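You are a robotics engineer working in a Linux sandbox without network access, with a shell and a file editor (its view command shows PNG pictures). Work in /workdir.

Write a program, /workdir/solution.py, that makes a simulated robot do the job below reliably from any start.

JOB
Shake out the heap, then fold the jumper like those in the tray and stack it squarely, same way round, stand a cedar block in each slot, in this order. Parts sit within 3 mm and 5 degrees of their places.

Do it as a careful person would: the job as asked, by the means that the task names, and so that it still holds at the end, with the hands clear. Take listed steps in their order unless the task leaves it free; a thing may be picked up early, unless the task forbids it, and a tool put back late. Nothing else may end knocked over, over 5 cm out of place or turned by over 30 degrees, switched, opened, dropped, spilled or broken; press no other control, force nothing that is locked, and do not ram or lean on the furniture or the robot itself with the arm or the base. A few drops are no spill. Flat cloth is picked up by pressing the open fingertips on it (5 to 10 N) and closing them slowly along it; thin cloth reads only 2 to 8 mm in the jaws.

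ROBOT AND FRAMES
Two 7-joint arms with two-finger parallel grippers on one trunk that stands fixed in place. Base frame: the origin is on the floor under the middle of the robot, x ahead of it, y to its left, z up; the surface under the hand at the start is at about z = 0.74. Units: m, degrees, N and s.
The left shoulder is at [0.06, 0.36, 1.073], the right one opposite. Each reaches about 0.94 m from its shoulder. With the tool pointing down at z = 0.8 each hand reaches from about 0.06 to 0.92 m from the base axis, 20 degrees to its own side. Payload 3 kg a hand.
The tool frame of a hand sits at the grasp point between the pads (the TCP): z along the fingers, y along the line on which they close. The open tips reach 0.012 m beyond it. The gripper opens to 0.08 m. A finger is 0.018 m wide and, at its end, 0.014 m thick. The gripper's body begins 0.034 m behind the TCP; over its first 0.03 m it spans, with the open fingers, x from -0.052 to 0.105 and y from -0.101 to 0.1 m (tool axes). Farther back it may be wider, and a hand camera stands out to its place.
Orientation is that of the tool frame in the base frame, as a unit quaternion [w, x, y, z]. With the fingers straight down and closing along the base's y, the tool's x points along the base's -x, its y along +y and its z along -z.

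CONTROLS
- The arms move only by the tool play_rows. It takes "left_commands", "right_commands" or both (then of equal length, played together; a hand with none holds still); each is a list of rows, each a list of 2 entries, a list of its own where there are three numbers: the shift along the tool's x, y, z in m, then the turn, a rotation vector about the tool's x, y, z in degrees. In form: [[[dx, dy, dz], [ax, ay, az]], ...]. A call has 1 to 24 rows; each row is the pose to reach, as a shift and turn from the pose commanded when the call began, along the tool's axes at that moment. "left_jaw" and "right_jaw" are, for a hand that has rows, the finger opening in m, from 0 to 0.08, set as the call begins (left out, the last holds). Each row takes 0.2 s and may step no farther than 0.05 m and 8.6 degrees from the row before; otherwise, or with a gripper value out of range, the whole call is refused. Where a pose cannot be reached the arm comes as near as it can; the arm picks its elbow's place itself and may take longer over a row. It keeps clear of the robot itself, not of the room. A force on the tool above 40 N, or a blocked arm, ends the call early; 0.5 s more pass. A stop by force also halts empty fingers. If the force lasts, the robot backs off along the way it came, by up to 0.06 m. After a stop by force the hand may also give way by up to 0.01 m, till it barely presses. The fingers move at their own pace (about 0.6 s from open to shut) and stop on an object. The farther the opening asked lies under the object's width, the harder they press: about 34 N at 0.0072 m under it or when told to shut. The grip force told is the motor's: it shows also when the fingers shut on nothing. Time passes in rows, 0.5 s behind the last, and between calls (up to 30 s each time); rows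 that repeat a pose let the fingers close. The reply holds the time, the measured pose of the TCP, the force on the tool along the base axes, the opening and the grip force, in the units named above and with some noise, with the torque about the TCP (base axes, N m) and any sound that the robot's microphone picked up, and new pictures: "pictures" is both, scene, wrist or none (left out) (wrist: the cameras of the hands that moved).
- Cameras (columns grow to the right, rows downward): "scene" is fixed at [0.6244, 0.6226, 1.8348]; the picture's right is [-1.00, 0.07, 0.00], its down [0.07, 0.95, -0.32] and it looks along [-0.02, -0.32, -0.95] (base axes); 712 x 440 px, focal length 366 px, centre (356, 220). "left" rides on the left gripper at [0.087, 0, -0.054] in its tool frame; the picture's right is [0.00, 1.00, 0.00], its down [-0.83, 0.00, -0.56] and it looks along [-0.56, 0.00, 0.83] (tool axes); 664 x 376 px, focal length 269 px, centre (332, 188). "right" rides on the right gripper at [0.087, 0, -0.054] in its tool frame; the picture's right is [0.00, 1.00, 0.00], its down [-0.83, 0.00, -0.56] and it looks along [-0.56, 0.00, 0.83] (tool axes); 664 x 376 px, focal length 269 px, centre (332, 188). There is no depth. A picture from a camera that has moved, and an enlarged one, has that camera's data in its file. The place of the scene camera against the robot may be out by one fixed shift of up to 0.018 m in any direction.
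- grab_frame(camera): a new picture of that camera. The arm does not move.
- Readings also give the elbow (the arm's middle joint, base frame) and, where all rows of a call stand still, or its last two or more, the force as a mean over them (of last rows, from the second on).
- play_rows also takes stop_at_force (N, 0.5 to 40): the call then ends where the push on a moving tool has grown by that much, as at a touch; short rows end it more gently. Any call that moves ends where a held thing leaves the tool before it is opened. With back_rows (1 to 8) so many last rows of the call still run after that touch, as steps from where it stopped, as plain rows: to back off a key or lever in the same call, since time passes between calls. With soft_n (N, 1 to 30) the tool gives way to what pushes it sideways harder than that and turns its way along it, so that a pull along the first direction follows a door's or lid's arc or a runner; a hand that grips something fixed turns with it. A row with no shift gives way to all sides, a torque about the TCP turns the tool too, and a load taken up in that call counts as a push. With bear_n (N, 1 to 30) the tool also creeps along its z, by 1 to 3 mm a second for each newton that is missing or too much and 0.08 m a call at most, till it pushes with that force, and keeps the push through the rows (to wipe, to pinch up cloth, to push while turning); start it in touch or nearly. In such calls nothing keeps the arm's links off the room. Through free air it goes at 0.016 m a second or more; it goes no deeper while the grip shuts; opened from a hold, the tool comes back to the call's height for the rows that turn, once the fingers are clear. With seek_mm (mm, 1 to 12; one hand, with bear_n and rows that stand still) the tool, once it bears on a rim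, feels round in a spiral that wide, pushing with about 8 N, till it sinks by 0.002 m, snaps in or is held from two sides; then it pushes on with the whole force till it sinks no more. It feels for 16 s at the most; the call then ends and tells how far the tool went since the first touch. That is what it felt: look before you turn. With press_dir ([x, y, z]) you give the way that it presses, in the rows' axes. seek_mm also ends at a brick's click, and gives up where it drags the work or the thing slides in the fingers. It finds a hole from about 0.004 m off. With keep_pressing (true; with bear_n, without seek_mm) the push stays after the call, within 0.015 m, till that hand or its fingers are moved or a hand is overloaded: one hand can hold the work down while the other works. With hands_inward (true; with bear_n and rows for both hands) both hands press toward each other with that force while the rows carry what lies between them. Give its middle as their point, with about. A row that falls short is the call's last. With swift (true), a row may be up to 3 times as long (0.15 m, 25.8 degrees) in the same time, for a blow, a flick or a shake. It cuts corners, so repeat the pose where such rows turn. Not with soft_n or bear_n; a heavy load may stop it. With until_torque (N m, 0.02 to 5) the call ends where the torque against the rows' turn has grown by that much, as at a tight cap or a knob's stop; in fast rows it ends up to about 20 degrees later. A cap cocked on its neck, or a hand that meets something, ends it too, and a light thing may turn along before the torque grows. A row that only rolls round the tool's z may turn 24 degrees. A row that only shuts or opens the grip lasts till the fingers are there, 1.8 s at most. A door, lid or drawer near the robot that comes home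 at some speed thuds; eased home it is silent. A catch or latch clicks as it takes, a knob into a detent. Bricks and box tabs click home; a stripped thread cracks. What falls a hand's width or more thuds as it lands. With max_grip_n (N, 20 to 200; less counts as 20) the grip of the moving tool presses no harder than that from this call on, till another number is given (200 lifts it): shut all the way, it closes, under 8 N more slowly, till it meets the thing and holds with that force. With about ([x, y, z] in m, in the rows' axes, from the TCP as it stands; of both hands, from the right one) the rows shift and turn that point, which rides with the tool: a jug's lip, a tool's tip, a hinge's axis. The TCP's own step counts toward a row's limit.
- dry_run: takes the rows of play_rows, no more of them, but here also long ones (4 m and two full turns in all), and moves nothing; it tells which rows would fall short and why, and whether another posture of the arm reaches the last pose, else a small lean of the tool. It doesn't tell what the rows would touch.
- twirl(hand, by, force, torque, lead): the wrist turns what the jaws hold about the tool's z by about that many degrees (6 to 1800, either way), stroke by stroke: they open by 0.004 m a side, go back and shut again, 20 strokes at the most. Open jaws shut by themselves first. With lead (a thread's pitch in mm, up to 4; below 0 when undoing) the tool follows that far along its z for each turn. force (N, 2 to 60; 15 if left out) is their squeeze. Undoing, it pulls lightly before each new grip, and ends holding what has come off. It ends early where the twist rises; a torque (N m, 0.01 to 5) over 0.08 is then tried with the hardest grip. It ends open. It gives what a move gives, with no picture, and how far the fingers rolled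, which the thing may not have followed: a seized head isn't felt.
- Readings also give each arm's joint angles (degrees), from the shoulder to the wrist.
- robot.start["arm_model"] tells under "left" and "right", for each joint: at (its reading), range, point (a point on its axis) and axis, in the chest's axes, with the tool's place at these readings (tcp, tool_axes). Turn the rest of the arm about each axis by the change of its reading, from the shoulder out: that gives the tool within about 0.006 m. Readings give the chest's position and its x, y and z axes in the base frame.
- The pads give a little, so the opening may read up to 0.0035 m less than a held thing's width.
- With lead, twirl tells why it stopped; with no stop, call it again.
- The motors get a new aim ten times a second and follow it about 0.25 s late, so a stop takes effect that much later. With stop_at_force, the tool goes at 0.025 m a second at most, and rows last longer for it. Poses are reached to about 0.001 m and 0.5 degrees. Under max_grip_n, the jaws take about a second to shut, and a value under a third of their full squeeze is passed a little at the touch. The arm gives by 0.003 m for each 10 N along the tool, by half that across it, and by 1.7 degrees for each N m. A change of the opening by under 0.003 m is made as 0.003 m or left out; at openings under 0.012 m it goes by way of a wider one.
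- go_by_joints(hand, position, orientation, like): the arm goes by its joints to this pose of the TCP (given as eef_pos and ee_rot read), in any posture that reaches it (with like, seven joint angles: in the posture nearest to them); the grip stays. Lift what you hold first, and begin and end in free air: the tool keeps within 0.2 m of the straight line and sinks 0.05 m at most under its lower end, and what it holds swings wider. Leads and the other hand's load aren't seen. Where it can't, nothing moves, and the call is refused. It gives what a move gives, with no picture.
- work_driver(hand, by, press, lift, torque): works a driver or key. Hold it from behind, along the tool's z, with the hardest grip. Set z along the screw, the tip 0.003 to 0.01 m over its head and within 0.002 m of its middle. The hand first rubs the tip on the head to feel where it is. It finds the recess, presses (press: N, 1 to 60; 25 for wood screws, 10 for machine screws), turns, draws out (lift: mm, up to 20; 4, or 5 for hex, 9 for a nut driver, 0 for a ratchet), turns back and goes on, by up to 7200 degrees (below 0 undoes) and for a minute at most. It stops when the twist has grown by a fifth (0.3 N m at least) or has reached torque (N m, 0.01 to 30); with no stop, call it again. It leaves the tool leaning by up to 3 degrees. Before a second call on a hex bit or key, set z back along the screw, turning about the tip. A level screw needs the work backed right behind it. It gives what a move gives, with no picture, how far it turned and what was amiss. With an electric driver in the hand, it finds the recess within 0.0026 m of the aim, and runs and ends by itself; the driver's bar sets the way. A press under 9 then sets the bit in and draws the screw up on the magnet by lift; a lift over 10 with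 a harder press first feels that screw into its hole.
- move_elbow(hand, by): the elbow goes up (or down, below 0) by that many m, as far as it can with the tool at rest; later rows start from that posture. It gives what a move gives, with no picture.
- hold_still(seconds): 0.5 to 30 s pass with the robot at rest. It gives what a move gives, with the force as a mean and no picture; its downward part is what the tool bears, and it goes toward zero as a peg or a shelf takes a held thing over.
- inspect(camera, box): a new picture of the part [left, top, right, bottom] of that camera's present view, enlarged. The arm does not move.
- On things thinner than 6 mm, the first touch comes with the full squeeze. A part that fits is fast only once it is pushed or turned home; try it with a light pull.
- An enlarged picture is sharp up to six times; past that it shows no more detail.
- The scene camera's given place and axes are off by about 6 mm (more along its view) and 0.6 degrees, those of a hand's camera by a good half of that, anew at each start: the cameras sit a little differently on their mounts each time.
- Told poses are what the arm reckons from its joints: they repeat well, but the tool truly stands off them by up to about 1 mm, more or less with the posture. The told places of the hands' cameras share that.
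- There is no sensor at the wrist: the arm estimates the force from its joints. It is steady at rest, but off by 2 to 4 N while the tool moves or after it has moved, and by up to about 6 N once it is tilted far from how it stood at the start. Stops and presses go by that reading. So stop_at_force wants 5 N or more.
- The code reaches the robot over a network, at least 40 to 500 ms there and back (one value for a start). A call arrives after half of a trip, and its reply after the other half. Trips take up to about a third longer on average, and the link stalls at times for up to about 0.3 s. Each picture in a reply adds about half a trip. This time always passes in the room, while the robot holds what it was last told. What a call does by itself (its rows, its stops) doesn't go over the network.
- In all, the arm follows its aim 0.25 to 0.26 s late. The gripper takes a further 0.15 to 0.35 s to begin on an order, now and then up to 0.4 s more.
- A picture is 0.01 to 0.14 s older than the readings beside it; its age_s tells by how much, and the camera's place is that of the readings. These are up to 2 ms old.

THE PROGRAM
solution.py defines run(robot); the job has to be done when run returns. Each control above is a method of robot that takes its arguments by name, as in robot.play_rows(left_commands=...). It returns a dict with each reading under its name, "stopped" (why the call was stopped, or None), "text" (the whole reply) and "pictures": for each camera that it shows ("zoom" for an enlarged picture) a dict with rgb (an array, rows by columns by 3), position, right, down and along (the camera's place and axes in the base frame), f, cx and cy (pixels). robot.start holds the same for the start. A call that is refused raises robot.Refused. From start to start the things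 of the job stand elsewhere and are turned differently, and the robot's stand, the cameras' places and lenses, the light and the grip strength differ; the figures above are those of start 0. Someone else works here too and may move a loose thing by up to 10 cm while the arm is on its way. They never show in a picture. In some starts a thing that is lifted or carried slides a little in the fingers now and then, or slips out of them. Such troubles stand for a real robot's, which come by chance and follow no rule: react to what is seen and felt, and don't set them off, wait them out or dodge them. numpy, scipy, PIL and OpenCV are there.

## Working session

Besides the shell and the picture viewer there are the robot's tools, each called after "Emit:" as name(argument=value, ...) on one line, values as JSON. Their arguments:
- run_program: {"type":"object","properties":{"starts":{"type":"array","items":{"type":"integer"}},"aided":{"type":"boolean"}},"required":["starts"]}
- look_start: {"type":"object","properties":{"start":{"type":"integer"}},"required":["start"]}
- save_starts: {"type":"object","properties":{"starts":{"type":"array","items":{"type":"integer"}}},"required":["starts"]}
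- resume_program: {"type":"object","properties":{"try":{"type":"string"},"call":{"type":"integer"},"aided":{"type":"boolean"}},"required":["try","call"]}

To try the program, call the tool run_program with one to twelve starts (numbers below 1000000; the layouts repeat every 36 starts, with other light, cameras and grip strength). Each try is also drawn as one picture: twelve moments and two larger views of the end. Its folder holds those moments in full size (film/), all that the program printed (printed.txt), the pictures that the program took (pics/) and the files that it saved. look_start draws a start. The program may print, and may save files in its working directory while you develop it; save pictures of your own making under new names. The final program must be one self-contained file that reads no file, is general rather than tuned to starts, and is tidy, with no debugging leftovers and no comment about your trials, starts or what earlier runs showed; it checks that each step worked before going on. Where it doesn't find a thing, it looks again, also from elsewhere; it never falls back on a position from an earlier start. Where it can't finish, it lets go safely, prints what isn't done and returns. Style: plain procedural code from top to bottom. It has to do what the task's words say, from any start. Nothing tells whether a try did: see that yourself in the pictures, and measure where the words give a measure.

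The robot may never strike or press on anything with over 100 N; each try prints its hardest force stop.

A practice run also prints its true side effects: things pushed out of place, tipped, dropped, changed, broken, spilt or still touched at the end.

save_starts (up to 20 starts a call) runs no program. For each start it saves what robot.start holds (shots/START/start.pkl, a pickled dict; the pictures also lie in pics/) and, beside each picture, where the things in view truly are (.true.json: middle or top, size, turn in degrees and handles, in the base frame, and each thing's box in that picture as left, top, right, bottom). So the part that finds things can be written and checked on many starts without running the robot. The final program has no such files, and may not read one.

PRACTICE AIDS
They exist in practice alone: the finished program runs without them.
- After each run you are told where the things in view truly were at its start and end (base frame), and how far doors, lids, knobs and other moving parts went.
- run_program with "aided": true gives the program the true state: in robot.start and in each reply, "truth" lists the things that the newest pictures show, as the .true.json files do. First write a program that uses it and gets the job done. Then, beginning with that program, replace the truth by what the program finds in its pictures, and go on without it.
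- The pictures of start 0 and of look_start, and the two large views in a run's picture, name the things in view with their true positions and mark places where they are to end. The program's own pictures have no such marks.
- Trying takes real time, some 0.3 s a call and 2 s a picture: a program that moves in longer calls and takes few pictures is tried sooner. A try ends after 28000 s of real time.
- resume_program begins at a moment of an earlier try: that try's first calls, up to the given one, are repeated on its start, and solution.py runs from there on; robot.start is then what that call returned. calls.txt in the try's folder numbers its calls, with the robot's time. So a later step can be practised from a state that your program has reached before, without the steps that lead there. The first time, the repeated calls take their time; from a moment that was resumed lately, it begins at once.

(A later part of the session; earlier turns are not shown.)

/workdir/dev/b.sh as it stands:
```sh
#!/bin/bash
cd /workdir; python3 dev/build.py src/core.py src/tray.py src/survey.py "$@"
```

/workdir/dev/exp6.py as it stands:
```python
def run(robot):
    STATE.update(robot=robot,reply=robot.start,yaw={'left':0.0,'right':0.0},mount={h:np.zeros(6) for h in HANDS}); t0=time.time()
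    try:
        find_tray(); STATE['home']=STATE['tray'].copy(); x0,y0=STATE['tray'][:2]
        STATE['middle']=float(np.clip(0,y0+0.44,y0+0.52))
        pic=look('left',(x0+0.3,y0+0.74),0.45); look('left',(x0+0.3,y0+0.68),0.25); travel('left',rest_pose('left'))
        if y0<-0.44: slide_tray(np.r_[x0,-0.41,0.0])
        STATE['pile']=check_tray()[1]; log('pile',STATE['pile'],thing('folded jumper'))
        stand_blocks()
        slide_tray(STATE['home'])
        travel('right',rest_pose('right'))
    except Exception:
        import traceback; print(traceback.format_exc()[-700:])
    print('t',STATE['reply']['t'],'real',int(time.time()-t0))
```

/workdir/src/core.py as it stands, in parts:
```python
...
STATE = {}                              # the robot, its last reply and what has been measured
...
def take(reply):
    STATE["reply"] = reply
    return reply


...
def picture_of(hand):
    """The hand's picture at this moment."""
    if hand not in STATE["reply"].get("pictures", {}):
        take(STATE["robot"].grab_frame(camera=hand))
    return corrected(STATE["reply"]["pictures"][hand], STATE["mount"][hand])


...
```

```bash
cd /workdir; python3 - <<'E'
t=open('src/core.py').read()
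t=t.replace('''    STATE["reply"] = reply
    return reply
''','''    STATE["reply"] = {**STATE["reply"], "pictures": {}, **reply}
    return reply
''').replace('STATE["reply"].get("pictures", {})','STATE["reply"]["pictures"]')
open('src/core.py','w').write(t)
E
dev/b.sh src/blockvision.py src/blocks.py dev/exp_common.py dev/exp6.py
cat > dev/lint.py <<'E'
# undefined global names and unused top-level names
import ast,sys,builtins,symtable
src=open('/workdir/solution.py').read(); st=symtable.symtable(src,'s','exec'); G={s.get_name() for s in st.get_symbols() if s.is_assigned() or s.is_imported() or s.is_namespace()}
used=set()
def walk(t):
    for s in t.get_symbols():
        if s.is_global() and s.is_referenced():
            used.add(s.get_name())
            if s.get_name() not in G and not hasattr(builtins,s.get_name()): print('undefined',s.get_name(),'in',t.get_name())
    for c in t.get_children(): walk(c)
walk(st); print('unused',sorted(G-used-{'run'}))
E
python3 dev/lint.py
```

```text
unused ['OTHER', 'PILE_HALF', 'arc', 'body_height', 'json', 'minimize', 'rep', 'which']
```

Emit:
run_program(starts=[1,9,17,11,22,21,18,28,0,13], aided=true)

```text
start 1: the program ran to its end; ended at 275 s after 103 calls; force stops 5, the hardest at 44 N; side effects: none; picture: runs/010_start1/film.png
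truly, at the start (base frame, m): blue jumper middle [0.815, 0.338, 0.766], its own corners (two of the hem, then the upper outer ends) [[0.815, 0.245, 0.742], [0.734, 0.438, 0.744], [0.808, 0.391, 0.744], [0.869, 0.343, 0.741]], the middle of its top edge [0.755, 0.32, 0.742], 19% lying open; cedar block middle [0.71, -0.366, 0.773], turned -90.0 degrees; cedar block middle [0.727, -0.422, 0.773], turned 46.0 degrees; cedar block middle [0.682, -0.293, 0.751], turned 179.0 degrees; cedar block middle [0.774, -0.434, 0.773], turned -90.0 degrees; folded jumper middle [0.456, -0.408, 0.786], turned -89.0 degrees; folded jumper middle [0.453, -0.409, 0.761], turned -91.0 degrees; woollens tray middle [0.482, -0.41, 0.755], turned -90.0 degrees; cedar block board middle [0.742, -0.4, 0.746], turned -90.0 degrees
truly, at the end (base frame, m): blue jumper middle [0.815, 0.338, 0.766], its own corners (two of the hem, then the upper outer ends) [[0.815, 0.245, 0.742], [0.734, 0.438, 0.744], [0.808, 0.391, 0.744], [0.869, 0.343, 0.741]], the middle of its top edge [0.755, 0.32, 0.742], 19% lying open; cedar block middle [0.48, -0.091, 0.765], turned -147.0 degrees; cedar block middle [0.62, -0.491, 0.773], turned 90.0 degrees; cedar block middle [0.682, -0.293, 0.751], turned 179.0 degrees; cedar block middle [0.592, -0.646, 0.757], turned -36.0 degrees; folded jumper middle [0.456, -0.408, 0.786], turned -89.0 degrees; folded jumper middle [0.453, -0.409, 0.761], turned -90.0 degrees; woollens tray middle [0.483, -0.409, 0.755], turned -90.0 degrees; cedar block board middle [0.742, -0.4, 0.746], turned -90.0 degrees
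Traceback (most recent call last):
  File "solution.py", line 846, in run
    stand_blocks()
    ~~~~~~~~~~~~^^
  File "solution.py", line 780, in stand_blocks
    blocks = blocks or find_blocks([free_place()[:2]] * aside + spots)
                                   ~~~~~~~~~~~~~~~~~~~^~~~~~~
TypeError: can't multiply sequence by non-int of type 'numpy.bool'

t 275.2 real 598

start 9: the program ran to its end; ended at 203 s after 85 calls; force stops 0; side effects: none; picture: runs/010_start9/film.png
truly, at the start (base frame, m): blue jumper middle [0.706, 0.379, 0.766], its own corners (two of the hem, then the upper outer ends) [[0.716, 0.287, 0.742], [0.615, 0.47, 0.744], [0.693, 0.431, 0.744], [0.759, 0.39, 0.741]], the middle of its top edge [0.648, 0.355, 0.742], 19% lying open; cedar block middle [0.724, -0.399, 0.773], turned -170.0 degrees; cedar block middle [0.679, -0.327, 0.773], turned 159.0 degrees; cedar block middle [0.66, -0.384, 0.773], turned -90.0 degrees; cedar block middle [0.811, -0.406, 0.751], turned -91.0 degrees; folded jumper middle [0.406, -0.358, 0.786], turned -89.0 degrees; woollens tray middle [0.432, -0.36, 0.755], turned -90.0 degrees; cedar block board middle [0.692, -0.35, 0.746], turned -90.0 degrees; folded jumper middle [0.403, -0.359, 0.761], turned -91.0 degrees
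truly, at the end (base frame, m): blue jumper middle [0.706, 0.379, 0.766], its own corners (two of the hem, then the upper outer ends) [[0.716, 0.287, 0.742], [0.615, 0.47, 0.744], [0.693, 0.431, 0.744], [0.759, 0.39, 0.741]], the middle of its top edge [0.648, 0.355, 0.742], 19% lying open; cedar block middle [0.48, -0.041, 0.765], turned -143.0 degrees; cedar block middle [0.679, -0.327, 0.773], turned 159.0 degrees; cedar block middle [0.569, -0.44, 0.773], turned -90.0 degrees; cedar block middle [0.811, -0.406, 0.751], turned -91.0 degrees; folded jumper middle [0.406, -0.358, 0.786], turned -89.0 degrees; woollens tray middle [0.432, -0.36, 0.755], turned -90.0 degrees; folded jumper middle [0.403, -0.359, 0.761], turned -91.0 degrees; cedar block board middle [0.692, -0.35, 0.746], turned -90.0 degrees
Traceback (most recent call last):
  File "solution.py", line 846, in run
    stand_blocks()
    ~~~~~~~~~~~~^^
  File "solution.py", line 780, in stand_blocks
    blocks = blocks or find_blocks([free_place()[:2]] * aside + spots)
                                   ~~~~~~~~~~~~~~~~~~~^~~~~~~
TypeError: can't multiply sequence by non-int of type 'numpy.bool'

t 203.3 real 363

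start 17: the program ran to its end; ended at 181 s after 83 calls; force stops 0; side effects: none; picture: runs/010_start17/film.png
truly, at the start (base frame, m): blue jumper middle [0.83, 0.41, 0.766], its own corners (two of the hem, then the upper outer ends) [[0.86, 0.322, 0.742], [0.721, 0.478, 0.744], [0.806, 0.457, 0.744], [0.879, 0.432, 0.741]], the middle of its top edge [0.779, 0.373, 0.742], 19% lying open; cedar block middle [0.729, -0.289, 0.773], turned 88.0 degrees; cedar block middle [0.774, -0.266, 0.773], turned -90.0 degrees; cedar block middle [0.819, -0.219, 0.765], turned 143.0 degrees; cedar block middle [0.75, -0.343, 0.773], turned -46.0 degrees; folded jumper middle [0.456, -0.308, 0.786], turned -89.0 degrees; woollens tray middle [0.482, -0.31, 0.755], turned -90.0 degrees; folded jumper middle [0.453, -0.309, 0.761], turned -91.0 degrees; cedar block board middle [0.742, -0.3, 0.746], turned -90.0 degrees
truly, at the end (base frame, m): blue jumper middle [0.83, 0.41, 0.766], its own corners (two of the hem, then the upper outer ends) [[0.86, 0.322, 0.742], [0.721, 0.478, 0.744], [0.806, 0.457, 0.744], [0.879, 0.432, 0.741]], the middle of its top edge [0.779, 0.373, 0.742], 19% lying open; cedar block middle [0.619, -0.283, 0.773], turned 90.0 degrees; cedar block middle [0.619, -0.39, 0.773], turned -90.0 degrees; cedar block middle [0.619, -0.336, 0.773], turned -90.0 degrees; cedar block middle [0.474, 0.018, 0.757], turned -48.0 degrees; folded jumper middle [0.456, -0.308, 0.786], turned -89.0 degrees; woollens tray middle [0.482, -0.31, 0.755], turned -90.0 degrees; folded jumper middle [0.453, -0.309, 0.761], turned -91.0 degrees; cedar block board middle [0.742, -0.3, 0.746], turned -90.0 degrees
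Traceback (most recent call last):
  File "solution.py", line 846, in run
    stand_blocks()
    ~~~~~~~~~~~~^^
  File "solution.py", line 780, in stand_blocks
    blocks = blocks or find_blocks([free_place()[:2]] * aside + spots)
                                   ~~~~~~~~~~~~~~~~~~~^~~~~~~
TypeError: can't multiply sequence by non-int of type 'numpy.bool'

t 181.2 real 295

start 11: the program ran to its end; ended at 150 s after 60 calls; force stops 0; side effects: wl tray was pushed out of place; picture: runs/010_start11/film.png
truly, at the start (base frame, m): blue jumper middle [0.809, 0.288, 0.766], its own corners (two of the hem, then the upper outer ends) [[0.808, 0.195, 0.742], [0.73, 0.389, 0.744], [0.803, 0.341, 0.744], [0.863, 0.292, 0.741]], the middle of its top edge [0.749, 0.27, 0.742], 19% lying open; cedar block middle [0.66, -0.416, 0.773], turned -90.0 degrees; cedar block middle [0.724, -0.416, 0.773], turned -90.0 degrees; cedar block middle [0.66, -0.484, 0.773], turned -90.0 degrees; cedar block middle [0.737, -0.477, 0.773], turned -63.0 degrees; folded jumper middle [0.406, -0.458, 0.786], turned -89.0 degrees; folded jumper middle [0.403, -0.459, 0.761], turned -91.0 degrees
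truly, at the end (base frame, m): blue jumper middle [0.809, 0.288, 0.766], its own corners (two of the hem, then the upper outer ends) [[0.808, 0.195, 0.742], [0.73, 0.389, 0.744], [0.803, 0.341, 0.744], [0.863, 0.292, 0.741]], the middle of its top edge [0.749, 0.27, 0.742], 19% lying open; cedar block middle [0.568, -0.49, 0.773], turned -90.0 degrees; cedar block middle [0.724, -0.416, 0.773], turned -89.0 degrees; cedar block middle [0.568, -0.436, 0.773], turned 89.0 degrees; cedar block middle [0.569, -0.382, 0.773], turned 90.0 degrees; folded jumper middle [0.406, -0.407, 0.786], turned -90.0 degrees; woollens tray middle [0.432, -0.409, 0.755], turned -90.0 degrees; folded jumper middle [0.403, -0.408, 0.761], turned -91.0 degrees; cedar block board middle [0.692, -0.45, 0.746], turned -90.0 degrees
Traceback (most recent call last):
  File "solution.py", line 846, in run
    stand_blocks()
    ~~~~~~~~~~~~^^
  File "solution.py", line 780, in stand_blocks
    blocks = blocks or find_blocks([free_place()[:2]] * aside + spots)
                                   ~~~~~~~~~~~~~~~~~~~^~~~~~~
TypeError: can't multiply sequence by non-int of type 'numpy.bool'

t 149.7 real 238

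start 22: the program ran to its end; ended at 127 s after 57 calls; force stops 0; side effects: none; picture: runs/010_start22/film.png
truly, at the start (base frame, m): blue jumper middle [0.829, 0.337, 0.767], its own corners (two of the hem, then the upper outer ends) [[0.818, 0.245, 0.742], [0.761, 0.446, 0.744], [0.828, 0.391, 0.744], [0.883, 0.335, 0.741]], the middle of its top edge [0.767, 0.327, 0.742], 19% lying open; cedar block middle [0.71, -0.316, 0.773], turned -90.0 degrees; cedar block middle [0.774, -0.316, 0.773], turned -90.0 degrees; cedar block middle [0.73, -0.38, 0.773], turned -96.0 degrees; cedar block middle [0.785, -0.388, 0.773], turned 147.0 degrees; folded jumper middle [0.456, -0.358, 0.786], turned -89.0 degrees; folded jumper middle [0.453, -0.359, 0.761], turned -91.0 degrees
truly, at the end (base frame, m): blue jumper middle [0.829, 0.337, 0.767], its own corners (two of the hem, then the upper outer ends) [[0.818, 0.245, 0.742], [0.761, 0.446, 0.744], [0.828, 0.391, 0.744], [0.883, 0.335, 0.741]], the middle of its top edge [0.767, 0.327, 0.742], 19% lying open; cedar block middle [0.619, -0.386, 0.773], turned -90.0 degrees; cedar block middle [0.618, -0.332, 0.773], turned -89.0 degrees; cedar block middle [0.619, -0.44, 0.773], turned -90.0 degrees; cedar block middle [0.619, -0.278, 0.773], turned -90.0 degrees; folded jumper middle [0.456, -0.358, 0.786], turned -89.0 degrees; folded jumper middle [0.453, -0.359, 0.761], turned -91.0 degrees; woollens tray middle [0.482, -0.36, 0.755], turned -90.0 degrees
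t 126.4 real 202

start 21: the program ran to its end; ended at 203 s after 75 calls; force stops 0; side effects: none; picture: runs/010_start21/film.png
truly, at the start (base frame, m): blue jumper middle [0.683, 0.062, 0.766], its own corners (two of the hem, then the upper outer ends) [[0.712, -0.027, 0.742], [0.575, 0.131, 0.744], [0.659, 0.11, 0.744], [0.733, 0.083, 0.741]], the middle of its top edge [0.632, 0.025, 0.742], 19% lying open; cedar block middle [0.61, -0.666, 0.773], turned -90.0 degrees; cedar block middle [0.674, -0.666, 0.773], turned -90.0 degrees; cedar block middle [0.61, -0.734, 0.773], turned -90.0 degrees; cedar block middle [0.674, -0.734, 0.773], turned -90.0 degrees; folded jumper middle [0.356, -0.708, 0.786], turned -89.0 degrees; folded jumper middle [0.353, -0.709, 0.761], turned -91.0 degrees; woollens tray middle [0.382, -0.71, 0.755], turned -90.0 degrees
truly, at the end (base frame, m): blue jumper middle [0.683, 0.062, 0.766], its own corners (two of the hem, then the upper outer ends) [[0.712, -0.027, 0.742], [0.575, 0.131, 0.744], [0.659, 0.11, 0.744], [0.733, 0.083, 0.741]], the middle of its top edge [0.632, 0.025, 0.742], 19% lying open; cedar block middle [0.522, -0.791, 0.773], turned 90.0 degrees; cedar block middle [0.522, -0.737, 0.773], turned 91.0 degrees; cedar block middle [0.522, -0.683, 0.773], turned 91.0 degrees; cedar block middle [0.522, -0.629, 0.773], turned 91.0 degrees; folded jumper middle [0.36, -0.709, 0.786], turned -90.0 degrees; folded jumper middle [0.358, -0.711, 0.761], turned -91.0 degrees; woollens tray middle [0.386, -0.711, 0.755], turned -90.0 degrees; cedar block board middle [0.642, -0.7, 0.746], turned -90.0 degrees
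t 202.3 real 304

start 18: the program ran to its end; ended at 169 s after 72 calls; force stops 0; side effects: none; picture: runs/010_start18/film.png
truly, at the start (base frame, m): blue jumper middle [0.769, 0.168, 0.766], its own corners (two of the hem, then the upper outer ends) [[0.764, 0.075, 0.742], [0.694, 0.272, 0.744], [0.765, 0.221, 0.744], [0.823, 0.17, 0.741]], the middle of its top edge [0.708, 0.153, 0.742], 18% lying open; cedar block middle [0.66, -0.516, 0.773], turned -90.0 degrees; cedar block middle [0.724, -0.516, 0.773], turned -90.0 degrees; cedar block middle [0.676, -0.583, 0.773], turned -7.0 degrees; cedar block middle [0.724, -0.584, 0.773], turned -90.0 degrees; folded jumper middle [0.406, -0.558, 0.786], turned -89.0 degrees; folded jumper middle [0.403, -0.559, 0.761], turned -91.0 degrees; woollens tray middle [0.432, -0.56, 0.755], turned -90.0 degrees
truly, at the end (base frame, m): blue jumper middle [0.769, 0.168, 0.766], its own corners (two of the hem, then the upper outer ends) [[0.764, 0.075, 0.742], [0.694, 0.272, 0.744], [0.765, 0.221, 0.744], [0.823, 0.17, 0.741]], the middle of its top edge [0.708, 0.153, 0.742], 18% lying open; cedar block middle [0.572, -0.639, 0.773], turned 92.0 degrees; cedar block middle [0.568, -0.478, 0.773], turned 93.0 degrees; cedar block middle [0.569, -0.532, 0.773], turned 92.0 degrees; cedar block middle [0.57, -0.586, 0.773], turned 92.0 degrees; folded jumper middle [0.407, -0.56, 0.786], turned -88.0 degrees; folded jumper middle [0.404, -0.562, 0.761], turned -90.0 degrees; woollens tray middle [0.434, -0.562, 0.755], turned -89.0 degrees
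t 168.9 real 290

start 28: the program ran to its end; ended at 116 s after 50 calls; force stops 0; side effects: wl tray was pushed out of place; picture: runs/010_start28/film.png
truly, at the start (base frame, m): blue jumper middle [0.689, 0.27, 0.766], its own corners (two of the hem, then the upper outer ends) [[0.701, 0.178, 0.742], [0.597, 0.359, 0.744], [0.676, 0.321, 0.744], [0.742, 0.281, 0.741]], the middle of its top edge [0.632, 0.244, 0.742], 19% lying open; cedar block middle [0.608, -0.481, 0.773], turned -97.0 degrees; cedar block middle [0.675, -0.464, 0.773], turned -93.0 degrees; cedar block middle [0.608, -0.529, 0.773], turned -93.0 degrees; cedar block middle [0.672, -0.532, 0.773], turned -93.0 degrees; folded jumper middle [0.356, -0.508, 0.786], turned -89.0 degrees; folded jumper middle [0.353, -0.509, 0.761], turned -91.0 degrees; woollens tray middle [0.382, -0.51, 0.755], turned -90.0 degrees
truly, at the end (base frame, m): blue jumper middle [0.689, 0.27, 0.766], its own corners (two of the hem, then the upper outer ends) [[0.701, 0.178, 0.742], [0.597, 0.359, 0.744], [0.676, 0.321, 0.744], [0.742, 0.281, 0.741]], the middle of its top edge [0.632, 0.244, 0.742], 19% lying open; cedar block middle [0.608, -0.481, 0.773], turned -97.0 degrees; cedar block middle [0.518, -0.491, 0.773], turned -90.0 degrees; cedar block middle [0.492, -0.129, 0.765], turned -61.0 degrees; cedar block middle [0.518, -0.437, 0.773], turned 91.0 degrees; folded jumper middle [0.356, -0.408, 0.786], turned -89.0 degrees; woollens tray middle [0.382, -0.41, 0.755], turned -90.0 degrees; folded jumper middle [0.353, -0.409, 0.761], turned -91.0 degrees
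Traceback (most recent call last):
  File "solution.py", line 846, in run
    stand_blocks()
    ~~~~~~~~~~~~^^
  File "solution.py", line 780, in stand_blocks
    blocks = blocks or find_blocks([free_place()[:2]] * aside + spots)
                                   ~~~~~~~~~~~~~~~~~~~^~~~~~~
TypeError: can't multiply sequence by non-int of type 'numpy.bool'

t 116.2 real 173

start 0: the program ran to its end; ended at 137 s after 62 calls; force stops 1, the hardest at 45 N; side effects: none; picture: runs/010_start0/film.png
truly, at the start (base frame, m): blue jumper middle [0.727, 0.697, 0.767], its own corners (two of the hem, then the upper outer ends) [[0.707, 0.607, 0.742], [0.67, 0.812, 0.744], [0.732, 0.75, 0.744], [0.781, 0.69, 0.741]], the middle of its top edge [0.665, 0.693, 0.742], 19% lying open; cedar block middle [0.681, -0.026, 0.773], turned -12.0 degrees; cedar block middle [0.724, -0.016, 0.773], turned -90.0 degrees; cedar block middle [0.66, -0.084, 0.773], turned -90.0 degrees; cedar block middle [0.73, -0.072, 0.773], turned -151.0 degrees; folded jumper middle [0.406, -0.058, 0.786], turned -89.0 degrees; woollens tray middle [0.432, -0.06, 0.755], turned -90.0 degrees; folded jumper middle [0.403, -0.059, 0.761], turned -91.0 degrees; cedar block board middle [0.692, -0.05, 0.746], turned -90.0 degrees
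truly, at the end (base frame, m): blue jumper middle [0.727, 0.697, 0.767], its own corners (two of the hem, then the upper outer ends) [[0.707, 0.607, 0.742], [0.67, 0.812, 0.744], [0.732, 0.75, 0.744], [0.781, 0.69, 0.741]], the middle of its top edge [0.665, 0.693, 0.742], 19% lying open; cedar block middle [0.481, 0.259, 0.765], turned 55.0 degrees; cedar block middle [0.568, -0.086, 0.773], turned -89.0 degrees; cedar block middle [0.567, -0.032, 0.773], turned -90.0 degrees; cedar block middle [0.569, -0.141, 0.773], turned -90.0 degrees; folded jumper middle [0.406, -0.058, 0.786], turned -89.0 degrees; woollens tray middle [0.432, -0.06, 0.755], turned -90.0 degrees; folded jumper middle [0.403, -0.059, 0.761], turned -91.0 degrees; cedar block board middle [0.692, -0.05, 0.746], turned -90.0 degrees
Traceback (most recent call last):
  File "solution.py", line 846, in run
    stand_blocks()
    ~~~~~~~~~~~~^^
  File "solution.py", line 780, in stand_blocks
    blocks = blocks or find_blocks([free_place()[:2]] * aside + spots)
                                   ~~~~~~~~~~~~~~~~~~~^~~~~~~
TypeError: can't multiply sequence by non-int of type 'numpy.bool'

t 136.6 real 249

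start 13: the program ran to its end; ended at 126 s after 57 calls; force stops 0; side effects: none; picture: runs/010_start13/film.png
truly, at the start (base frame, m): blue jumper middle [0.782, 0.411, 0.766], its own corners (two of the hem, then the upper outer ends) [[0.764, 0.32, 0.742], [0.723, 0.525, 0.744], [0.786, 0.464, 0.744], [0.837, 0.405, 0.741]], the middle of its top edge [0.72, 0.405, 0.742], 19% lying open; cedar block middle [0.76, -0.316, 0.773], turned -90.0 degrees; cedar block middle [0.824, -0.316, 0.773], turned -90.0 degrees; cedar block middle [0.76, -0.384, 0.773], turned -90.0 degrees; cedar block middle [0.824, -0.384, 0.773], turned -90.0 degrees; folded jumper middle [0.506, -0.358, 0.786], turned -89.0 degrees; folded jumper middle [0.503, -0.359, 0.761], turned -91.0 degrees; woollens tray middle [0.532, -0.36, 0.755], turned -90.0 degrees; cedar block board middle [0.792, -0.35, 0.746], turned -90.0 degrees
truly, at the end (base frame, m): blue jumper middle [0.782, 0.411, 0.766], its own corners (two of the hem, then the upper outer ends) [[0.764, 0.32, 0.742], [0.723, 0.525, 0.744], [0.786, 0.464, 0.744], [0.837, 0.405, 0.741]], the middle of its top edge [0.72, 0.405, 0.742], 19% lying open; cedar block middle [0.668, -0.386, 0.773], turned -89.0 degrees; cedar block middle [0.668, -0.44, 0.773], turned -90.0 degrees; cedar block middle [0.669, -0.279, 0.773], turned -90.0 degrees; cedar block middle [0.668, -0.333, 0.773], turned -90.0 degrees; folded jumper middle [0.506, -0.358, 0.786], turned -89.0 degrees; folded jumper middle [0.503, -0.359, 0.761], turned -91.0 degrees; woollens tray middle [0.532, -0.36, 0.755], turned -90.0 degrees
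t 125.3 real 205
```

```bash
cd /workdir; for s in 1 9; do echo == $s; grep -v "^ *[0-9.]* blocks" runs/010_start$s/log.txt | sed -E 's/size: [^]]*\], //g; s/place: //g' | cut -c1-230; done
```

```text
== 1
  11.1 tray [0.4817, -0.4085, 0.238] 210 [0.4824, -0.4099, 0.2727] [-0.002, 0.0008, -0.0053, 0.0018, -0.0001, -0.0036] 559
  22.3 check tray [0.4823, -0.41, 0.2981] 325 [0.4564, -0.4069, 0.0]
  22.3 pile [0.4564, -0.4069, 0.0] [{name: folded jumper, centre: [0.4560, -0.4080, 0.7860], yaw: -89.0000, tilt: 0, foot_top_z: [0.7740, 0.7990]}, {name: folded jumper, centre: [0.4530, -0.4090, 0.7610], yaw: -91.0000, tilt: 0, f
  27.0 slots [0.4824, -0.4089, 0.1654] 172 [[0.0000, [0.0, 0.0], 0.7730], [0.0000, [0.0, 0.0], 0.7730], [0.5700, [0.062, 0.0867], 0.7528], [0.3300, [0.0511, 0.0188], 0.7805]]
  35.2 pick {[0.7279, -0.4207, -45.2378], z: 0.7718, share: 0.9107} {[0.7254, -0.4202, -42.8858], z: 0.7709, share: 0.8261} [0.7279, -0.4207, 0.7918, 134.7622, 0.0, 0.0] 0.0340
  43.1 hold [-0.0004, -0.0003, 0.0196, -3.9514] 0.9474 0.0333
  43.1 hover [0.4819, -0.4099, 0.3067] 98
  46.3 in [0.0001, 0.0004, 0.0002, 0.0374, 0.062, -0.1238]
  50.9 slots [0.4826, -0.4089, 0.3925] 163 [[0.5800, [0.0025, -0.0104], 0.7545], [1.0000, [0.0186, -0.1691], 0.7584], [0.5600, [0.0618, 0.0852], 0.7533], [0.2000, [0.0073, -0.1773], 0.7159]]
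  53.3 pick {[0.7749, -0.4329, -0.5394], z: 0.7724, share: 0.9483} {[0.7713, -0.4335, 0.5562], z: 0.7688, share: 0.9848} [0.7749, -0.4329, 0.7924, 179.4606, 0.0, 0.0] 0.0340
  61.5 hold [-0.001, -0.0005, 0.0358, 9.7607] 0.5747 0.0336
  61.5 hover [0.4827, -0.4096, 0.4664] 114
  81.3 seek t: 81.3
left_eef_pos: [0.3999, 0.5302, 1.1]
left_ee_rot: [0.0, -0.001, 1.0, -0.001]
left_ft_force: [0.6, 0.2, 1.7]
left_mean force: [-0.12, 0.29, 1.26]
left_moment: [-0.03, 0.06, 0.06]
left_width: 0.0
  81.3 in [0.0025, -0.0005, 0.0187, -0.6965, 0.1199, 0.5579]
  83.2 hold [0.0006, 0.0004, 0.0513, 9.8083] 0.6000 0.0335
  83.2 hover [0.4818, -0.4097, 0.5431] 129
  86.3 in [0.0004, 0.0005, 0.0035, -0.198, 0.1667, -0.0508]
  90.7 slots [0.4829, -0.4091, 0.3697] 159 [[0.4100, [0.0008, -0.0068], 0.7723], [0.4800, [0.0089, -0.0658], 0.7745], [0.6600, [0.0624, 0.0869], 0.7516], [0.4100, [0.0907, 0.1059], 0.6530]]
  93.1 pick {[0.7103, -0.3651, 1.0774], z: 0.7720, share: 0.9444} {[0.708, -0.3658, 0.0645], z: 0.7707, share: 1.0000} [0.7103, -0.3651, 0.792, 181.0774, 0.0, 0.0] 0.0340
 100.3 hold [-0.0012, 0.0, 0.017, -3.7826] 0.7579 0.0335
 100.3 hover [0.4828, -0.4096, 0.5215] 127
 120.4 seek t: 120.4
left_eef_pos: [0.3997, 0.53, 1.0999]
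left_ee_rot: [0.0, -0.001, 1.0, -0.001]
left_ft_force: [-0.8, 1.0, -0.7]
left_mean force: [0.43, 0.21, 0.58]
left_moment: [-0.04, -0.15, 0.15]
left_width:
 120.4 in [0.0035, 0.0016, 0.0245, 0.9696, -0.2328, 0.3558]
 122.7 hold [-0.0061, 0.0006, 0.0541, -32.5378] 0.5517 0.0336
 140.9 pick {[0.48, -0.0885, -57.4249], z: 0.7625, share: 0.7547} {[0.4782, -0.087, -56.8906], z: 0.7620, share: 1.0000} [0.48, -0.0885, 0.7825, 122.5751, 0.0, 0.0] 0.0340
 150.5 hold [-0.0007, -0.0002, 0.0097, -4.7894] 0.7500 0.0335
 150.5 hover [0.4826, -0.4104, 0.6355] 115
 169.8 seek t: 169.8
left_eef_pos: [0.3996, 0.5301, 1.1002]
left_ee_rot: [0.0, -0.001, 1.0, -0.001]
left_ft_force: [-0.7, 1.7, -0.8]
left_mean force: [0.27, 0.65, 0.4]
left_moment: [-0.24, -0.09, 0.11]
left_width
 169.8 in [0.0024, -0.0041, 0.0437, -1.0938, -2.8412, -0.0609]
 173.0 hold [-0.0006, -0.0005, 0.0028, -8.2434] 0.7105 0.0335
 173.0 hover [0.4823, -0.4097, 0.5143] 96
 192.2 seek t: 192.2
left_eef_pos: [0.3996, 0.53, 1.1002]
left_ee_rot: [0.0, -0.001, 1.0, -0.001]
left_ft_force: [-0.6, 0.1, 0.3]
left_mean force: [-0.29, 0.25, -1.82]
left_moment: [0.0, -0.09, 0.03]
left_width: 
 192.2 in [0.0031, 0.0027, 0.039, 0.7487, -1.8143, -0.5766]
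 194.6 hold [-0.002, -0.0005, 0.0222, -9.5328] 0.4674 0.0336
 194.6 hover [0.4833, -0.4108, 0.7536] 67
 213.9 seek t: 213.9
left_eef_pos: [0.3996, 0.53, 1.1002]
left_ee_rot: [0.0, -0.001, 1.0, -0.001]
left_ft_force: [-0.6, 0.7, -0.2]
left_mean force: [0.95, -0.66, 0.18]
left_moment: [0.02, -0.06, 0.08]
left_width:
 213.9 in [0.0003, 0.0016, 0.02, 0.857, 0.1124, -0.3342]
 233.1 pick {[0.4795, -0.0883, -58.0829], z: 0.7624, share: 0.7736} {[0.4777, -0.0874, -57.3916], z: 0.7622, share: 1.0000} [0.4795, -0.0883, 0.7824, 121.9171, 0.0, 0.0] 0.0340
 242.8 hold [-0.0002, -0.0001, 0.0097, -4.4614] 0.7292 0.0336
 242.8 hover [0.4831, -0.4101, 0.4224] 106
 262.3 seek t: 262.3
left_eef_pos: [0.3997, 0.5299, 1.1003]
left_ee_rot: [0.0, -0.001, 1.0, -0.001]
left_ft_force: [-0.3, -0.5, 1.8]
left_mean force: [-1.22, 0.23, -0.3]
left_moment: [0.1, -0.07, 0.09]
left_width
 262.3 in [0.0032, -0.0043, 0.0315, -1.4537, -1.1362, 0.2809]
 264.4 hold [0.0007, 0.0004, 0.0292, -14.9049] 0.3810 0.0336
 264.4 trouble the block has slipped out of the fingers
== 9
  11.7 tray [0.4289, -0.3569, -0.4537] 315 [0.4331, -0.361, 0.4819] [-0.001, 0.0023, 0.0015, -0.0039, -0.0045, -0.0158] 522
  22.9 check tray [0.4326, -0.361, 0.5172] 307 [0.4061, -0.359, 0.0]
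  22.9 pile [0.4061, -0.359, 0.0] [{name: folded jumper, centre: [0.4060, -0.3580, 0.7860], yaw: -89.0000, tilt: 0, foot_top_z: [0.7740, 0.7990]}, {name: folded jumper, centre: [0.4030, -0.3590, 0.7610], yaw: -91.0000, tilt: 0, fo
  28.0 slots [0.4331, -0.36, 0.3817] 139 [[0.0000, [0.0, 0.0], 0.7730], [0.0000, [0.0, 0.0], 0.7730], [0.0000, [0.0, -0.0], 0.7730], [1.0000, [0.1971, -0.0872], 0.7730]]
  37.8 pick {[0.662, -0.3844, 0.7388], z: 0.7729, share: 0.7966} {[0.6611, -0.3851, 1.4041], z: 0.7720, share: 0.9859} [0.662, -0.3844, 0.7929, 180.7388, 0.0, 0.0] 0.0340
  45.1 hold [0.0004, 0.001, 0.0202, -1.0143] 0.8021 0.0336
  45.1 hover [0.4335, -0.3617, 0.7742] 87
  48.5 in [-0.0004, -0.0004, -0.0002, -0.0867, -0.0982, 0.1064]
  53.6 slots [0.4333, -0.3599, 0.5215] 130 [[0.5700, [0.002, -0.0097], 0.7571], [0.3200, [0.0383, -0.0863], 0.7387], [0.4400, [0.0806, -0.0049], 0.7734], [1.0000, [0.1102, -0.049], 0.7730]]
  56.5 pick {[0.7261, -0.398, -78.3311], z: 0.7724, share: 0.8689} {[0.7243, -0.4006, -79.0158], z: 0.7735, share: 0.9726} [0.7261, -0.398, 0.7924, 101.6689, 0.0, 0.0] 0.0340
  66.8 hold [0.001, 0.0008, 0.0364, -2.4606] 0.5275 0.0336
  66.8 hover [0.4334, -0.3619, 0.8482] 95
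  87.8 seek t: 87.8
left_eef_pos: [0.3999, 0.579, 1.1]
left_ee_rot: [-0.002, 0.001, 1.0, 0.001]
left_ft_force: [2.2, -1.7, 0.5]
left_mean force: [0.5, -1.47, 0.92]
left_moment: [0.12, 0.27, -0.06]
left_width: 0.0
  87.8 in [0.0002, -0.0034, 0.0186, -0.8482, 0.6329, -0.0364]
  89.8 hold [-0.0022, 0.0022, 0.0704, -20.9057] 0.5789 0.0336
 106.5 pick {[0.481, -0.0402, -51.4751], z: 0.7646, share: 0.9821} {[0.4802, -0.0409, -52.3152], z: 0.7638, share: 1.0000} [0.481, -0.0402, 0.7846, 128.5249, 0.0, 0.0] 0.0340
 116.8 hold [-0.0032, 0.0016, 0.0618, -33.306] 0.5082 0.0336
 134.6 pick {[0.4822, -0.0425, -51.5516], z: 0.7639, share: 0.9643} {[0.4813, -0.0436, -52.0952], z: 0.7635, share: 1.0000} [0.4822, -0.0425, 0.7839, 128.4484, 0.0, 0.0] 0.0340
 144.9 hold [-0.0118, 0.0007, 0.0533, -68.9516] 0.6379 0.0336
 161.1 pick {[0.4813, -0.041, -51.1512], z: 0.7628, share: 0.8214} {[0.4797, -0.0423, -52.6094], z: 0.7637, share: 1.0000} [0.4813, -0.041, 0.7828, 128.8488, 0.0, 0.0] 0.0340
 170.4 hold [0.0016, 0.0011, 0.0116, -4.1758] 0.6667 0.0336
 170.4 hover [0.4339, -0.3618, 0.8955] 103
 189.7 seek t: 189.7
left_eef_pos: [0.3999, 0.5788, 1.1]
left_ee_rot: [-0.002, 0.001, 1.0, 0.001]
left_ft_force: [2.1, -1.8, 0.7]
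left_mean force: [1.61, -1.51, 0.29]
left_moment: [0.17, 0.39, 0.06]
left_width: 0
 189.7 in [0.0046, -0.0022, 0.0299, -1.0102, 0.0668, -0.1842]
 192.2 hold [0.003, 0.0021, 0.0303, -17.9056] 0.3605 0.0336
 192.2 trouble the block has slipped out of the fingers
```

```bash
cd /workdir; for s in 17 11 28 0; do echo == $s; grep -B3 "trouble" runs/010_start$s/log.txt | sed -E 's/size: [^]]*\], //g; s/place: //g' | cut -c1-250; done; grep -h STOP runs/010_start*/trace.txt | cut -c1-400; grep -c SHORT runs/010_start*/trace.txt
```

```text
== 17
 136.8 pick {[0.618, -0.2381, 91.0993], z: 0.7770, share: 0.7419} {[0.6188, -0.2358, 88.2907], z: 0.7777, share: 0.6250} [0.618, -0.2381, 0.796, 91.0993, 0.0, 0.0] 0.0220
 172.5 blocks [{[0.2632, -0.134, -86.7166], z: 0.7703, share: 1.0000}, {[0.4738, 0.0179, -48.3002], z: 0.7560, share: 0.8254}]
 177.2 pick {[0.2632, -0.134, -86.7166], z: 0.7703, share: 1.0000} {[0.2673, -0.1046, -88.5061], z: 0.5460, share: 0.3810} [0.2632, -0.134, 0.7973, 93.2834, -2.0057, -2.231] 0.0340
 177.2 trouble the block is no longer where it stood
== 11
 134.2 slots [0.4327, -0.4082, 0.1847] 106 [[0.7900, [-0.0001, 0.0023], 0.7770], [0.8400, [-0.0006, 0.0015], 0.7809], [1.0000, [-0.0002, -0.0018], 0.7803], [0.9300, [0.0001, -0.0548], 0.7777]]
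 137.1 pick {[0.7247, -0.4158, 0.8573], z: 0.7744, share: 0.9259} {[0.7249, -0.4156, 1.2945], z: 0.7718, share: 1.0000} [0.7247, -0.4158, 0.7944, 180.8573, 0.0, 0.0] 0.0340
 145.6 hold [0.0, 0.0006, 0.0278, 32.8042] 0.2368 0.0
 145.6 trouble the block has slipped out of the fingers
== 28
== 0
left_wid
 123.2 in [0.005, -0.0011, 0.0328, -0.8328, -0.851, 0.2964]
 125.4 hold [0.0032, 0.0018, 0.0255, -9.4471] 0.3864 0.0336
 125.4 trouble the block has slipped out of the fingers
 42   84.8 move<insert_block<stand_blocks n1 {'stop_at_force': 8} | r [0.566, -0.032, 0.794, 181, 1, 0] F[1.0, -0.6, 0.3] w0.0334 q[20, 35, 12, 115, -15, 31, -138] STOP stopped in row 1 (right hand): the force on the tool changed by as much as was asked; the commanded pose now l 
 53  105.0 move<insert_block<stand_blocks n2 {} | r [0.568, -0.14, 0.814, 181, 2, 0] F[-1.0, -0.1, 7.2] w0.0336 q[6, 27, 16, 127, -18, 26, -144] STOP stopped in row 2 (right hand): the force on the tool passed its limit at 45 N (the readings are from after the 
 54  106.2 move<insert_block<stand_blocks n1 {'stop_at_force': 8} | r [0.569, -0.139, 0.814, 181, 2, 0] F[-0.3, 0.2, 4.1] w0.0336 q[6, 27, 16, 127, -19, 26, -144] STOP stopped in row 1 (right hand): the force on the tool changed by as much as was asked; the commanded pose now l 
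 59  132.2 move<set_aside<stand_blocks n2 {'stop_at_force': 7} | r [0.48, 0.259, 0.756, 145, 0, 0] F[-0.1, 0.9, 2.2] w0.0336 q[44, 63, 18, 69, -21, 51, -80] STOP stopped in row 2 (right hand): the force on the tool changed by as much as was asked; the commanded pose now l 
 20   46.3 move<insert_block<stand_blocks n1 {'stop_at_force': 8} | r [0.617, -0.489, 0.793, 180, 4, 0] F[-0.2, -0.9, 1.7] w0.0333 q[-48, 36, 32, 122, -39, 28, -167] STOP stopped in row 1 (right hand): the force on the tool changed by as much as was asked; the commanded pose now l 
 32   64.1 move<insert_block<stand_blocks n1 {'stop_at_force': 8} | r [0.626, -0.489, 0.828, 181, -10, 0] F[-0.4, 0.0, 0.2] w0.0335 q[-46, 37, 36, 111, -30, 52, -174] STOP stopped in row 1 (right hand): the force on the tool changed by as much as was asked; the commanded pose now l 
 37   86.3 move<insert_block<stand_blocks n1 {'stop_at_force': 8} | r [0.627, -0.488, 0.827, 180, -10, 0] F[-0.3, -0.1, 2.0] w0.0335 q[-46, 37, 35, 111, -30, 51, -173] STOP stopped in row 1 (right hand): the force on the tool changed by as much as was asked; the commanded pose now l 
 46  100.3 move<insert_block<stand_blocks n6 {'pictures': 'wrist'} | r [0.62, -0.489, 0.84, 180, 0, 0] F[-0.8, 2.3, 3.9] w0.0335 q[-50, 31, 36, 121, -30, 37, -173] STOP stopped in row 6 (right hand): the force on the tool passed its limit at 40 N (the readings are from after the 
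 49  103.6 move<insert_block<stand_blocks n1 {'stop_at_force': 8} | r [0.62, -0.489, 0.814, 181, 4, 0] F[-2.2, 0.5, 6.0] w0.0336 q[-49, 34, 34, 122, -34, 30, -171] STOP stopped in row 1 (right hand): the force on the tool changed by as much as was asked; the commanded pose now l 
 54  129.5 move<set_aside<stand_blocks n2 {'stop_at_force': 7} | r [0.48, -0.09, 0.757, 123, 0, 0] F[-0.3, 0.0, 0.7] w0.0335 q[-3, 35, 30, 132, -45, 24, -58] STOP stopped in row 2 (right hand): the force on the tool changed by as much as was asked; the commanded pose now l 
 66  151.6 move<insert_block<stand_blocks n2 {} | r [0.622, -0.491, 0.826, 181, 1, 0] F[0.7, -0.2, 5.5] w0.0336 q[-66, 44, 54, 119, -53, 44, -160] STOP stopped in row 2 (right hand): the force on the tool passed its limit at 40 N (the readings are from after the 
 67  152.7 move<insert_block<stand_blocks n1 {'stop_at_force': 8} | r [0.622, -0.491, 0.826, 181, 2, 0] F[-0.2, -0.3, 2.5] w0.0336 q[-66, 44, 54, 118, -53, 44, -160] STOP stopped in row 1 (right hand): the force on the tool changed by as much as was asked; the commanded pose now l 
 72  174.2 move<insert_block<stand_blocks n2 {} | r [0.622, -0.49, 0.815, 181, 7, 0] F[-1.1, -0.2, 7.3] w0.0336 q[-64, 42, 49, 121, -56, 34, -157] STOP stopped in row 2 (right hand): the force on the tool passed its limit at 44 N (the readings are from after the 
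 73  175.3 move<insert_block<stand_blocks n1 {'stop_at_force': 8} | r [0.622, -0.49, 0.815, 181, 7, 0] F[1.0, 0.7, 2.7] w0.0336 q[-64, 42, 49, 121, -56, 34, -157] STOP stopped in row 1 (right hand): the force on the tool changed by as much as was asked; the commanded pose now l 
 76  194.6 move<insert_block<stand_blocks n4 {'pictures': 'wrist'} | r [0.62, -0.49, 0.815, 180, 8, 0] F[-0.8, -0.6, 2.4] w0.0336 q[-64, 41, 47, 122, -55, 32, -157] STOP stopped in row 4 (right hand): the force on the tool passed its limit at 40 N (the readings are from after the 
 78  197.0 move<insert_block<stand_blocks n1 {'stop_at_force': 8} | r [0.619, -0.49, 0.815, 181, 9, 0] F[1.2, 0.6, 1.3] w0.0336 q[-64, 40, 47, 124, -56, 29, -157] STOP stopped in row 1 (right hand): the force on the tool changed by as much as was asked; the commanded pose now l 
 82  221.6 move<set_aside<stand_blocks n2 {'stop_at_force': 7} | r [0.481, -0.091, 0.758, 123, 0, 0] F[-0.5, 0.2, 2.2] w0.0335 q[-10, 37, 36, 131, -52, 27, -54] STOP stopped in row 2 (right hand): the force on the tool changed by as much as was asked; the commanded pose now l 
 94  244.1 move<insert_block<stand_blocks n2 {} | r [0.619, -0.492, 0.814, 181, 3, 0] F[1.4, 0.7, 6.2] w0.0336 q[-71, 50, 58, 119, -62, 45, -155] STOP stopped in row 2 (right hand): the force on the tool passed its limit at 40 N (the readings are from after the 
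 95  245.1 move<insert_block<stand_blocks n1 {'stop_at_force': 8} | r [0.619, -0.493, 0.814, 180, 3, 0] F[0.5, 0.2, 3.8] w0.0336 q[-71, 50, 58, 119, -62, 45, -155] STOP stopped in row 1 (right hand): the force on the tool changed by as much as was asked; the commanded pose now l 
100  271.5 move<set_aside<stand_blocks n2 {'stop_at_force': 7} | r [0.48, -0.09, 0.757, 123, 0, 0] F[-0.6, -0.4, 1.8] w0.0336 q[-13, 39, 39, 130, -56, 29, -52] STOP stopped in row 2 (right hand): the force on the tool changed by as much as was asked; the commanded pose now l 
 26   70.9 move<insert_block<stand_blocks n1 {'stop_at_force': 8} | r [0.569, -0.489, 0.797, 180, 0, 0] F[-0.7, -0.4, -0.9] w0.0333 q[-59, 34, 41, 129, -45, 32, -163] STOP stopped in row 1 (right hand): the force on the tool changed by as much as was asked; the commanded pose now l 
 38  101.4 move<insert_block<stand_blocks n1 {'stop_at_force': 8} | r [0.564, -0.435, 0.795, 180, 1, 0] F[0.1, -0.3, 0.2] w0.0334 q[-64, 39, 50, 130, -56, 35, -151] STOP stopped in row 1 (right hand): the force on the tool changed by as much as was asked; the commanded pose now l 
 49  128.6 move<insert_block<stand_blocks n1 {'stop_at_force': 8} | r [0.566, -0.382, 0.793, 181, 1, 0] F[0.4, -1.3, -0.6] w0.0334 q[-64, 45, 57, 130, -65, 41, -140] STOP stopped in row 1 (right hand): the force on the tool changed by as much as was asked; the commanded pose now l 
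 58  145.6 move<insert_block<stand_blocks n7 {'pictures': 'wrist'} | r [0.716, -0.411, 0.875, 180, 0, 0] F[-1.8, -1.3, -1.1] w0.0000 q[-53, 53, 59, 99, -52, 60, -156] STOP stopped in row 1 (right hand): the held thing left the tool; the commanded pose is now the measured one 
 31   74.9 move<insert_block<stand_blocks n1 {'stop_at_force': 8} | r [0.666, -0.386, 0.794, 181, 1, 0] F[0.4, -0.4, 0.9] w0.0332 q[-26, 37, 22, 114, -26, 32, -166] STOP stopped in row 1 (right hand): the force on the tool changed by as much as was asked; the commanded pose now l 
 53  116.6 move<insert_block<stand_blocks n1 {'stop_at_force': 8} | r [0.668, -0.279, 0.793, 180, 1, 0] F[0.4, 0.4, 2.1] w0.0335 q[-19, 40, 26, 111, -30, 35, -154] STOP stopped in row 1 (right hand): the force on the tool changed by as much as was asked; the commanded pose now l 
 20   50.4 move<insert_block<stand_blocks n1 {'stop_at_force': 8} | r [0.618, -0.39, 0.794, 180, 1, 0] F[-2.4, -2.9, 0.8] w0.0334 q[-27, 32, 22, 124, -25, 27, -165] STOP stopped in row 1 (right hand): the force on the tool changed by as much as was asked; the commanded pose now l 
 31   74.5 move<insert_block<stand_blocks n1 {'stop_at_force': 8} | r [0.618, -0.336, 0.791, 181, 1, 0] F[-1.4, -2.7, 1.4] w0.0336 q[-30, 34, 30, 123, -34, 30, -155] STOP stopped in row 1 (right hand): the force on the tool changed by as much as was asked; the commanded pose now l 
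 67  147.6 move<set_aside<stand_blocks n2 {'stop_at_force': 7} | r [0.482, 0.011, 0.789, 131, 0, 0] F[-0.5, -3.2, 1.4] w0.0212 q[0, 40, 40, 121, -45, 36, -60] STOP stopped in row 1 (right hand): the force on the tool changed by as much as was asked; the commanded pose now l 
 76  163.5 move<stand_up<stand_blocks n1 {'stop_at_force': 7} | r [0.481, 0.01, 0.782, 132, 41, -47] F[-3.2, -0.7, 3.8] w0.0214 q[34, 48, 26, 106, -77, 87, -26] STOP stopped in row 1 (right hand): the force on the tool changed by as much as was asked; the commanded pose now l 
 50  119.5 move<insert_block<stand_blocks n1 {'stop_at_force': 8} | r [0.564, -0.382, 0.798, 180, 2, 0] F[1.1, 0.9, -1.8] w0.0333 q[-62, 41, 54, 132, -62, 37, -141] STOP stopped in row 1 (right hand): the force on the tool changed by as much as was asked; the commanded pose now l 
 28   81.8 move<insert_block<stand_blocks n1 {'stop_at_force': 8} | r [0.518, -0.489, 0.795, 180, 1, 0] F[0.7, -0.5, 1.5] w0.0333 q[-52, 25, 31, 140, -35, 22, -171] STOP stopped in row 1 (right hand): the force on the tool changed by as much as was asked; the commanded pose now l 
 40  111.8 move<insert_block<stand_blocks n1 {'stop_at_force': 8} | r [0.519, -0.433, 0.796, 180, 3, -1] F[0.0, -2.5, 2.4] w0.0333 q[-163, -21, 159, 144, 27, 16, -209] STOP stopped in row 1 (right hand): the force on the tool changed by as much as was asked; the commanded pose now l 
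 52  142.1 move<insert_block<stand_blocks n1 {'stop_at_force': 8} | r [0.519, -0.378, 0.793, 181, 1, 0] F[-1.0, -1.2, 0.3] w0.0333 q[-147, -23, 151, 143, 35, 19, -208] STOP stopped in row 1 (right hand): the force on the tool changed by as much as was asked; the commanded pose now l 
 64  172.4 move<insert_block<stand_blocks n1 {'stop_at_force': 8} | r [0.519, -0.325, 0.795, 181, 0, 0] F[-0.2, -1.5, 1.5] w0.0333 q[-128, -27, 139, 141, 45, 25, -209] STOP stopped in row 1 (right hand): the force on the tool changed by as much as was asked; the commanded pose now l 
 20   52.9 move<insert_block<stand_blocks n1 {'stop_at_force': 8} | r [0.619, -0.44, 0.794, 180, -1, 0] F[0.5, -2.8, 1.2] w0.0333 q[-36, 34, 26, 121, -29, 32, -168] STOP stopped in row 1 (right hand): the force on the tool changed by as much as was asked; the commanded pose now l 
 42   93.8 move<insert_block<stand_blocks n1 {'stop_at_force': 8} | r [0.616, -0.332, 0.795, 180, 1, 0] F[-0.5, -1.0, 1.8] w0.0333 q[-30, 34, 30, 124, -35, 29, -153] STOP stopped in row 1 (right hand): the force on the tool changed by as much as was asked; the commanded pose now l 
 53  118.1 move<insert_block<stand_blocks n1 {'stop_at_force': 8} | r [0.619, -0.279, 0.793, 180, 1, 0] F[-1.1, -1.3, 1.0] w0.0333 q[-30, 37, 36, 122, -42, 32, -144] STOP stopped in row 1 (right hand): the force on the tool changed by as much as was asked; the commanded pose now l 
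 26   63.0 move<insert_block<stand_blocks n1 {'stop_at_force': 8} | r [0.517, -0.491, 0.794, 180, 2, 0] F[0.2, 0.0, -0.1] w0.0333 q[-55, 26, 33, 140, -39, 21, -168] STOP stopped in row 1 (right hand): the force on the tool changed by as much as was asked; the commanded pose now l 
 47  106.8 move<set_aside<stand_blocks n14 {} | r [0.482, -0.091, 0.891, 123, 0, 0] F[-0.8, -0.7, -0.9] w0.0000 q[-78, -26, 112, 135, 38, 41, -116] STOP stopped in row 13 (right hand): the held thing left the tool; the commanded pose is now the measured one 
 20   48.5 move<insert_block<stand_blocks n1 {'stop_at_force': 8} | r [0.569, -0.44, 0.793, 181, 1, 0] F[0.0, -0.7, 0.4] w0.0336 q[-45, 30, 32, 132, -37, 26, -164] STOP stopped in row 1 (right hand): the force on the tool changed by as much as was asked; the commanded pose now l 
 33   70.5 move<insert_block<stand_blocks n1 {'stop_at_force': 8} | r [0.568, -0.44, 0.828, 181, 3, 0] F[0.9, -0.8, 1.0] w0.0336 q[-56, 27, 43, 134, -39, 29, -162] STOP stopped in row 1 (right hand): the force on the tool changed by as much as was asked; the commanded pose now l 
 38   96.2 move<set_aside<stand_blocks n2 {'stop_at_force': 7} | r [0.481, -0.042, 0.77, 127, 0, 0] F[0.6, 0.5, 0.9] w0.0336 q[-3, 38, 36, 127, -46, 30, -58] STOP stopped in row 2 (right hand): the force on the tool changed by as much as was asked; the commanded pose now l 
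 52  124.1 move<set_aside<stand_blocks n2 {'stop_at_force': 7} | r [0.48, -0.041, 0.769, 127, 0, 0] F[1.0, 0.6, 1.7] w0.0336 q[-7, 40, 39, 126, -50, 32, -56] STOP stopped in row 2 (right hand): the force on the tool changed by as much as was asked; the commanded pose now l 
 65  151.1 move<set_aside<stand_blocks n2 {'stop_at_force': 7} | r [0.48, -0.042, 0.771, 127, 0, 0] F[0.0, 0.6, 2.2] w0.0336 q[-8, 40, 40, 126, -50, 32, -56] STOP stopped in row 2 (right hand): the force on the tool changed by as much as was asked; the commanded pose now l 
 77  172.8 move<insert_block<stand_blocks n1 {'stop_at_force': 8} | r [0.57, -0.441, 0.814, 181, 4, 0] F[-1.9, 1.4, 7.7] w0.0336 q[-71, 41, 57, 131, -63, 36, -148] STOP stopped in row 1 (right hand): the force on the tool changed by as much as was asked; the commanded pose now l 
 82  199.1 move<set_aside<stand_blocks n2 {'stop_at_force': 7} | r [0.481, -0.042, 0.757, 127, 0, 0] F[0.8, -0.3, 2.8] w0.0336 q[-6, 41, 38, 125, -52, 31, -54] STOP stopped in row 2 (right hand): the force on the tool changed by as much as was asked; the commanded pose now l 
runs/010_start0/trace.txt:0
runs/010_start1/trace.txt:0
runs/010_start11/trace.txt:0
runs/010_start13/trace.txt:0
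runs/010_start17/trace.txt:0
runs/010_start18/trace.txt:0
runs/010_start21/trace.txt:0
runs/010_start22/trace.txt:0
runs/010_start28/trace.txt:0
runs/010_start9/trace.txt:0
```

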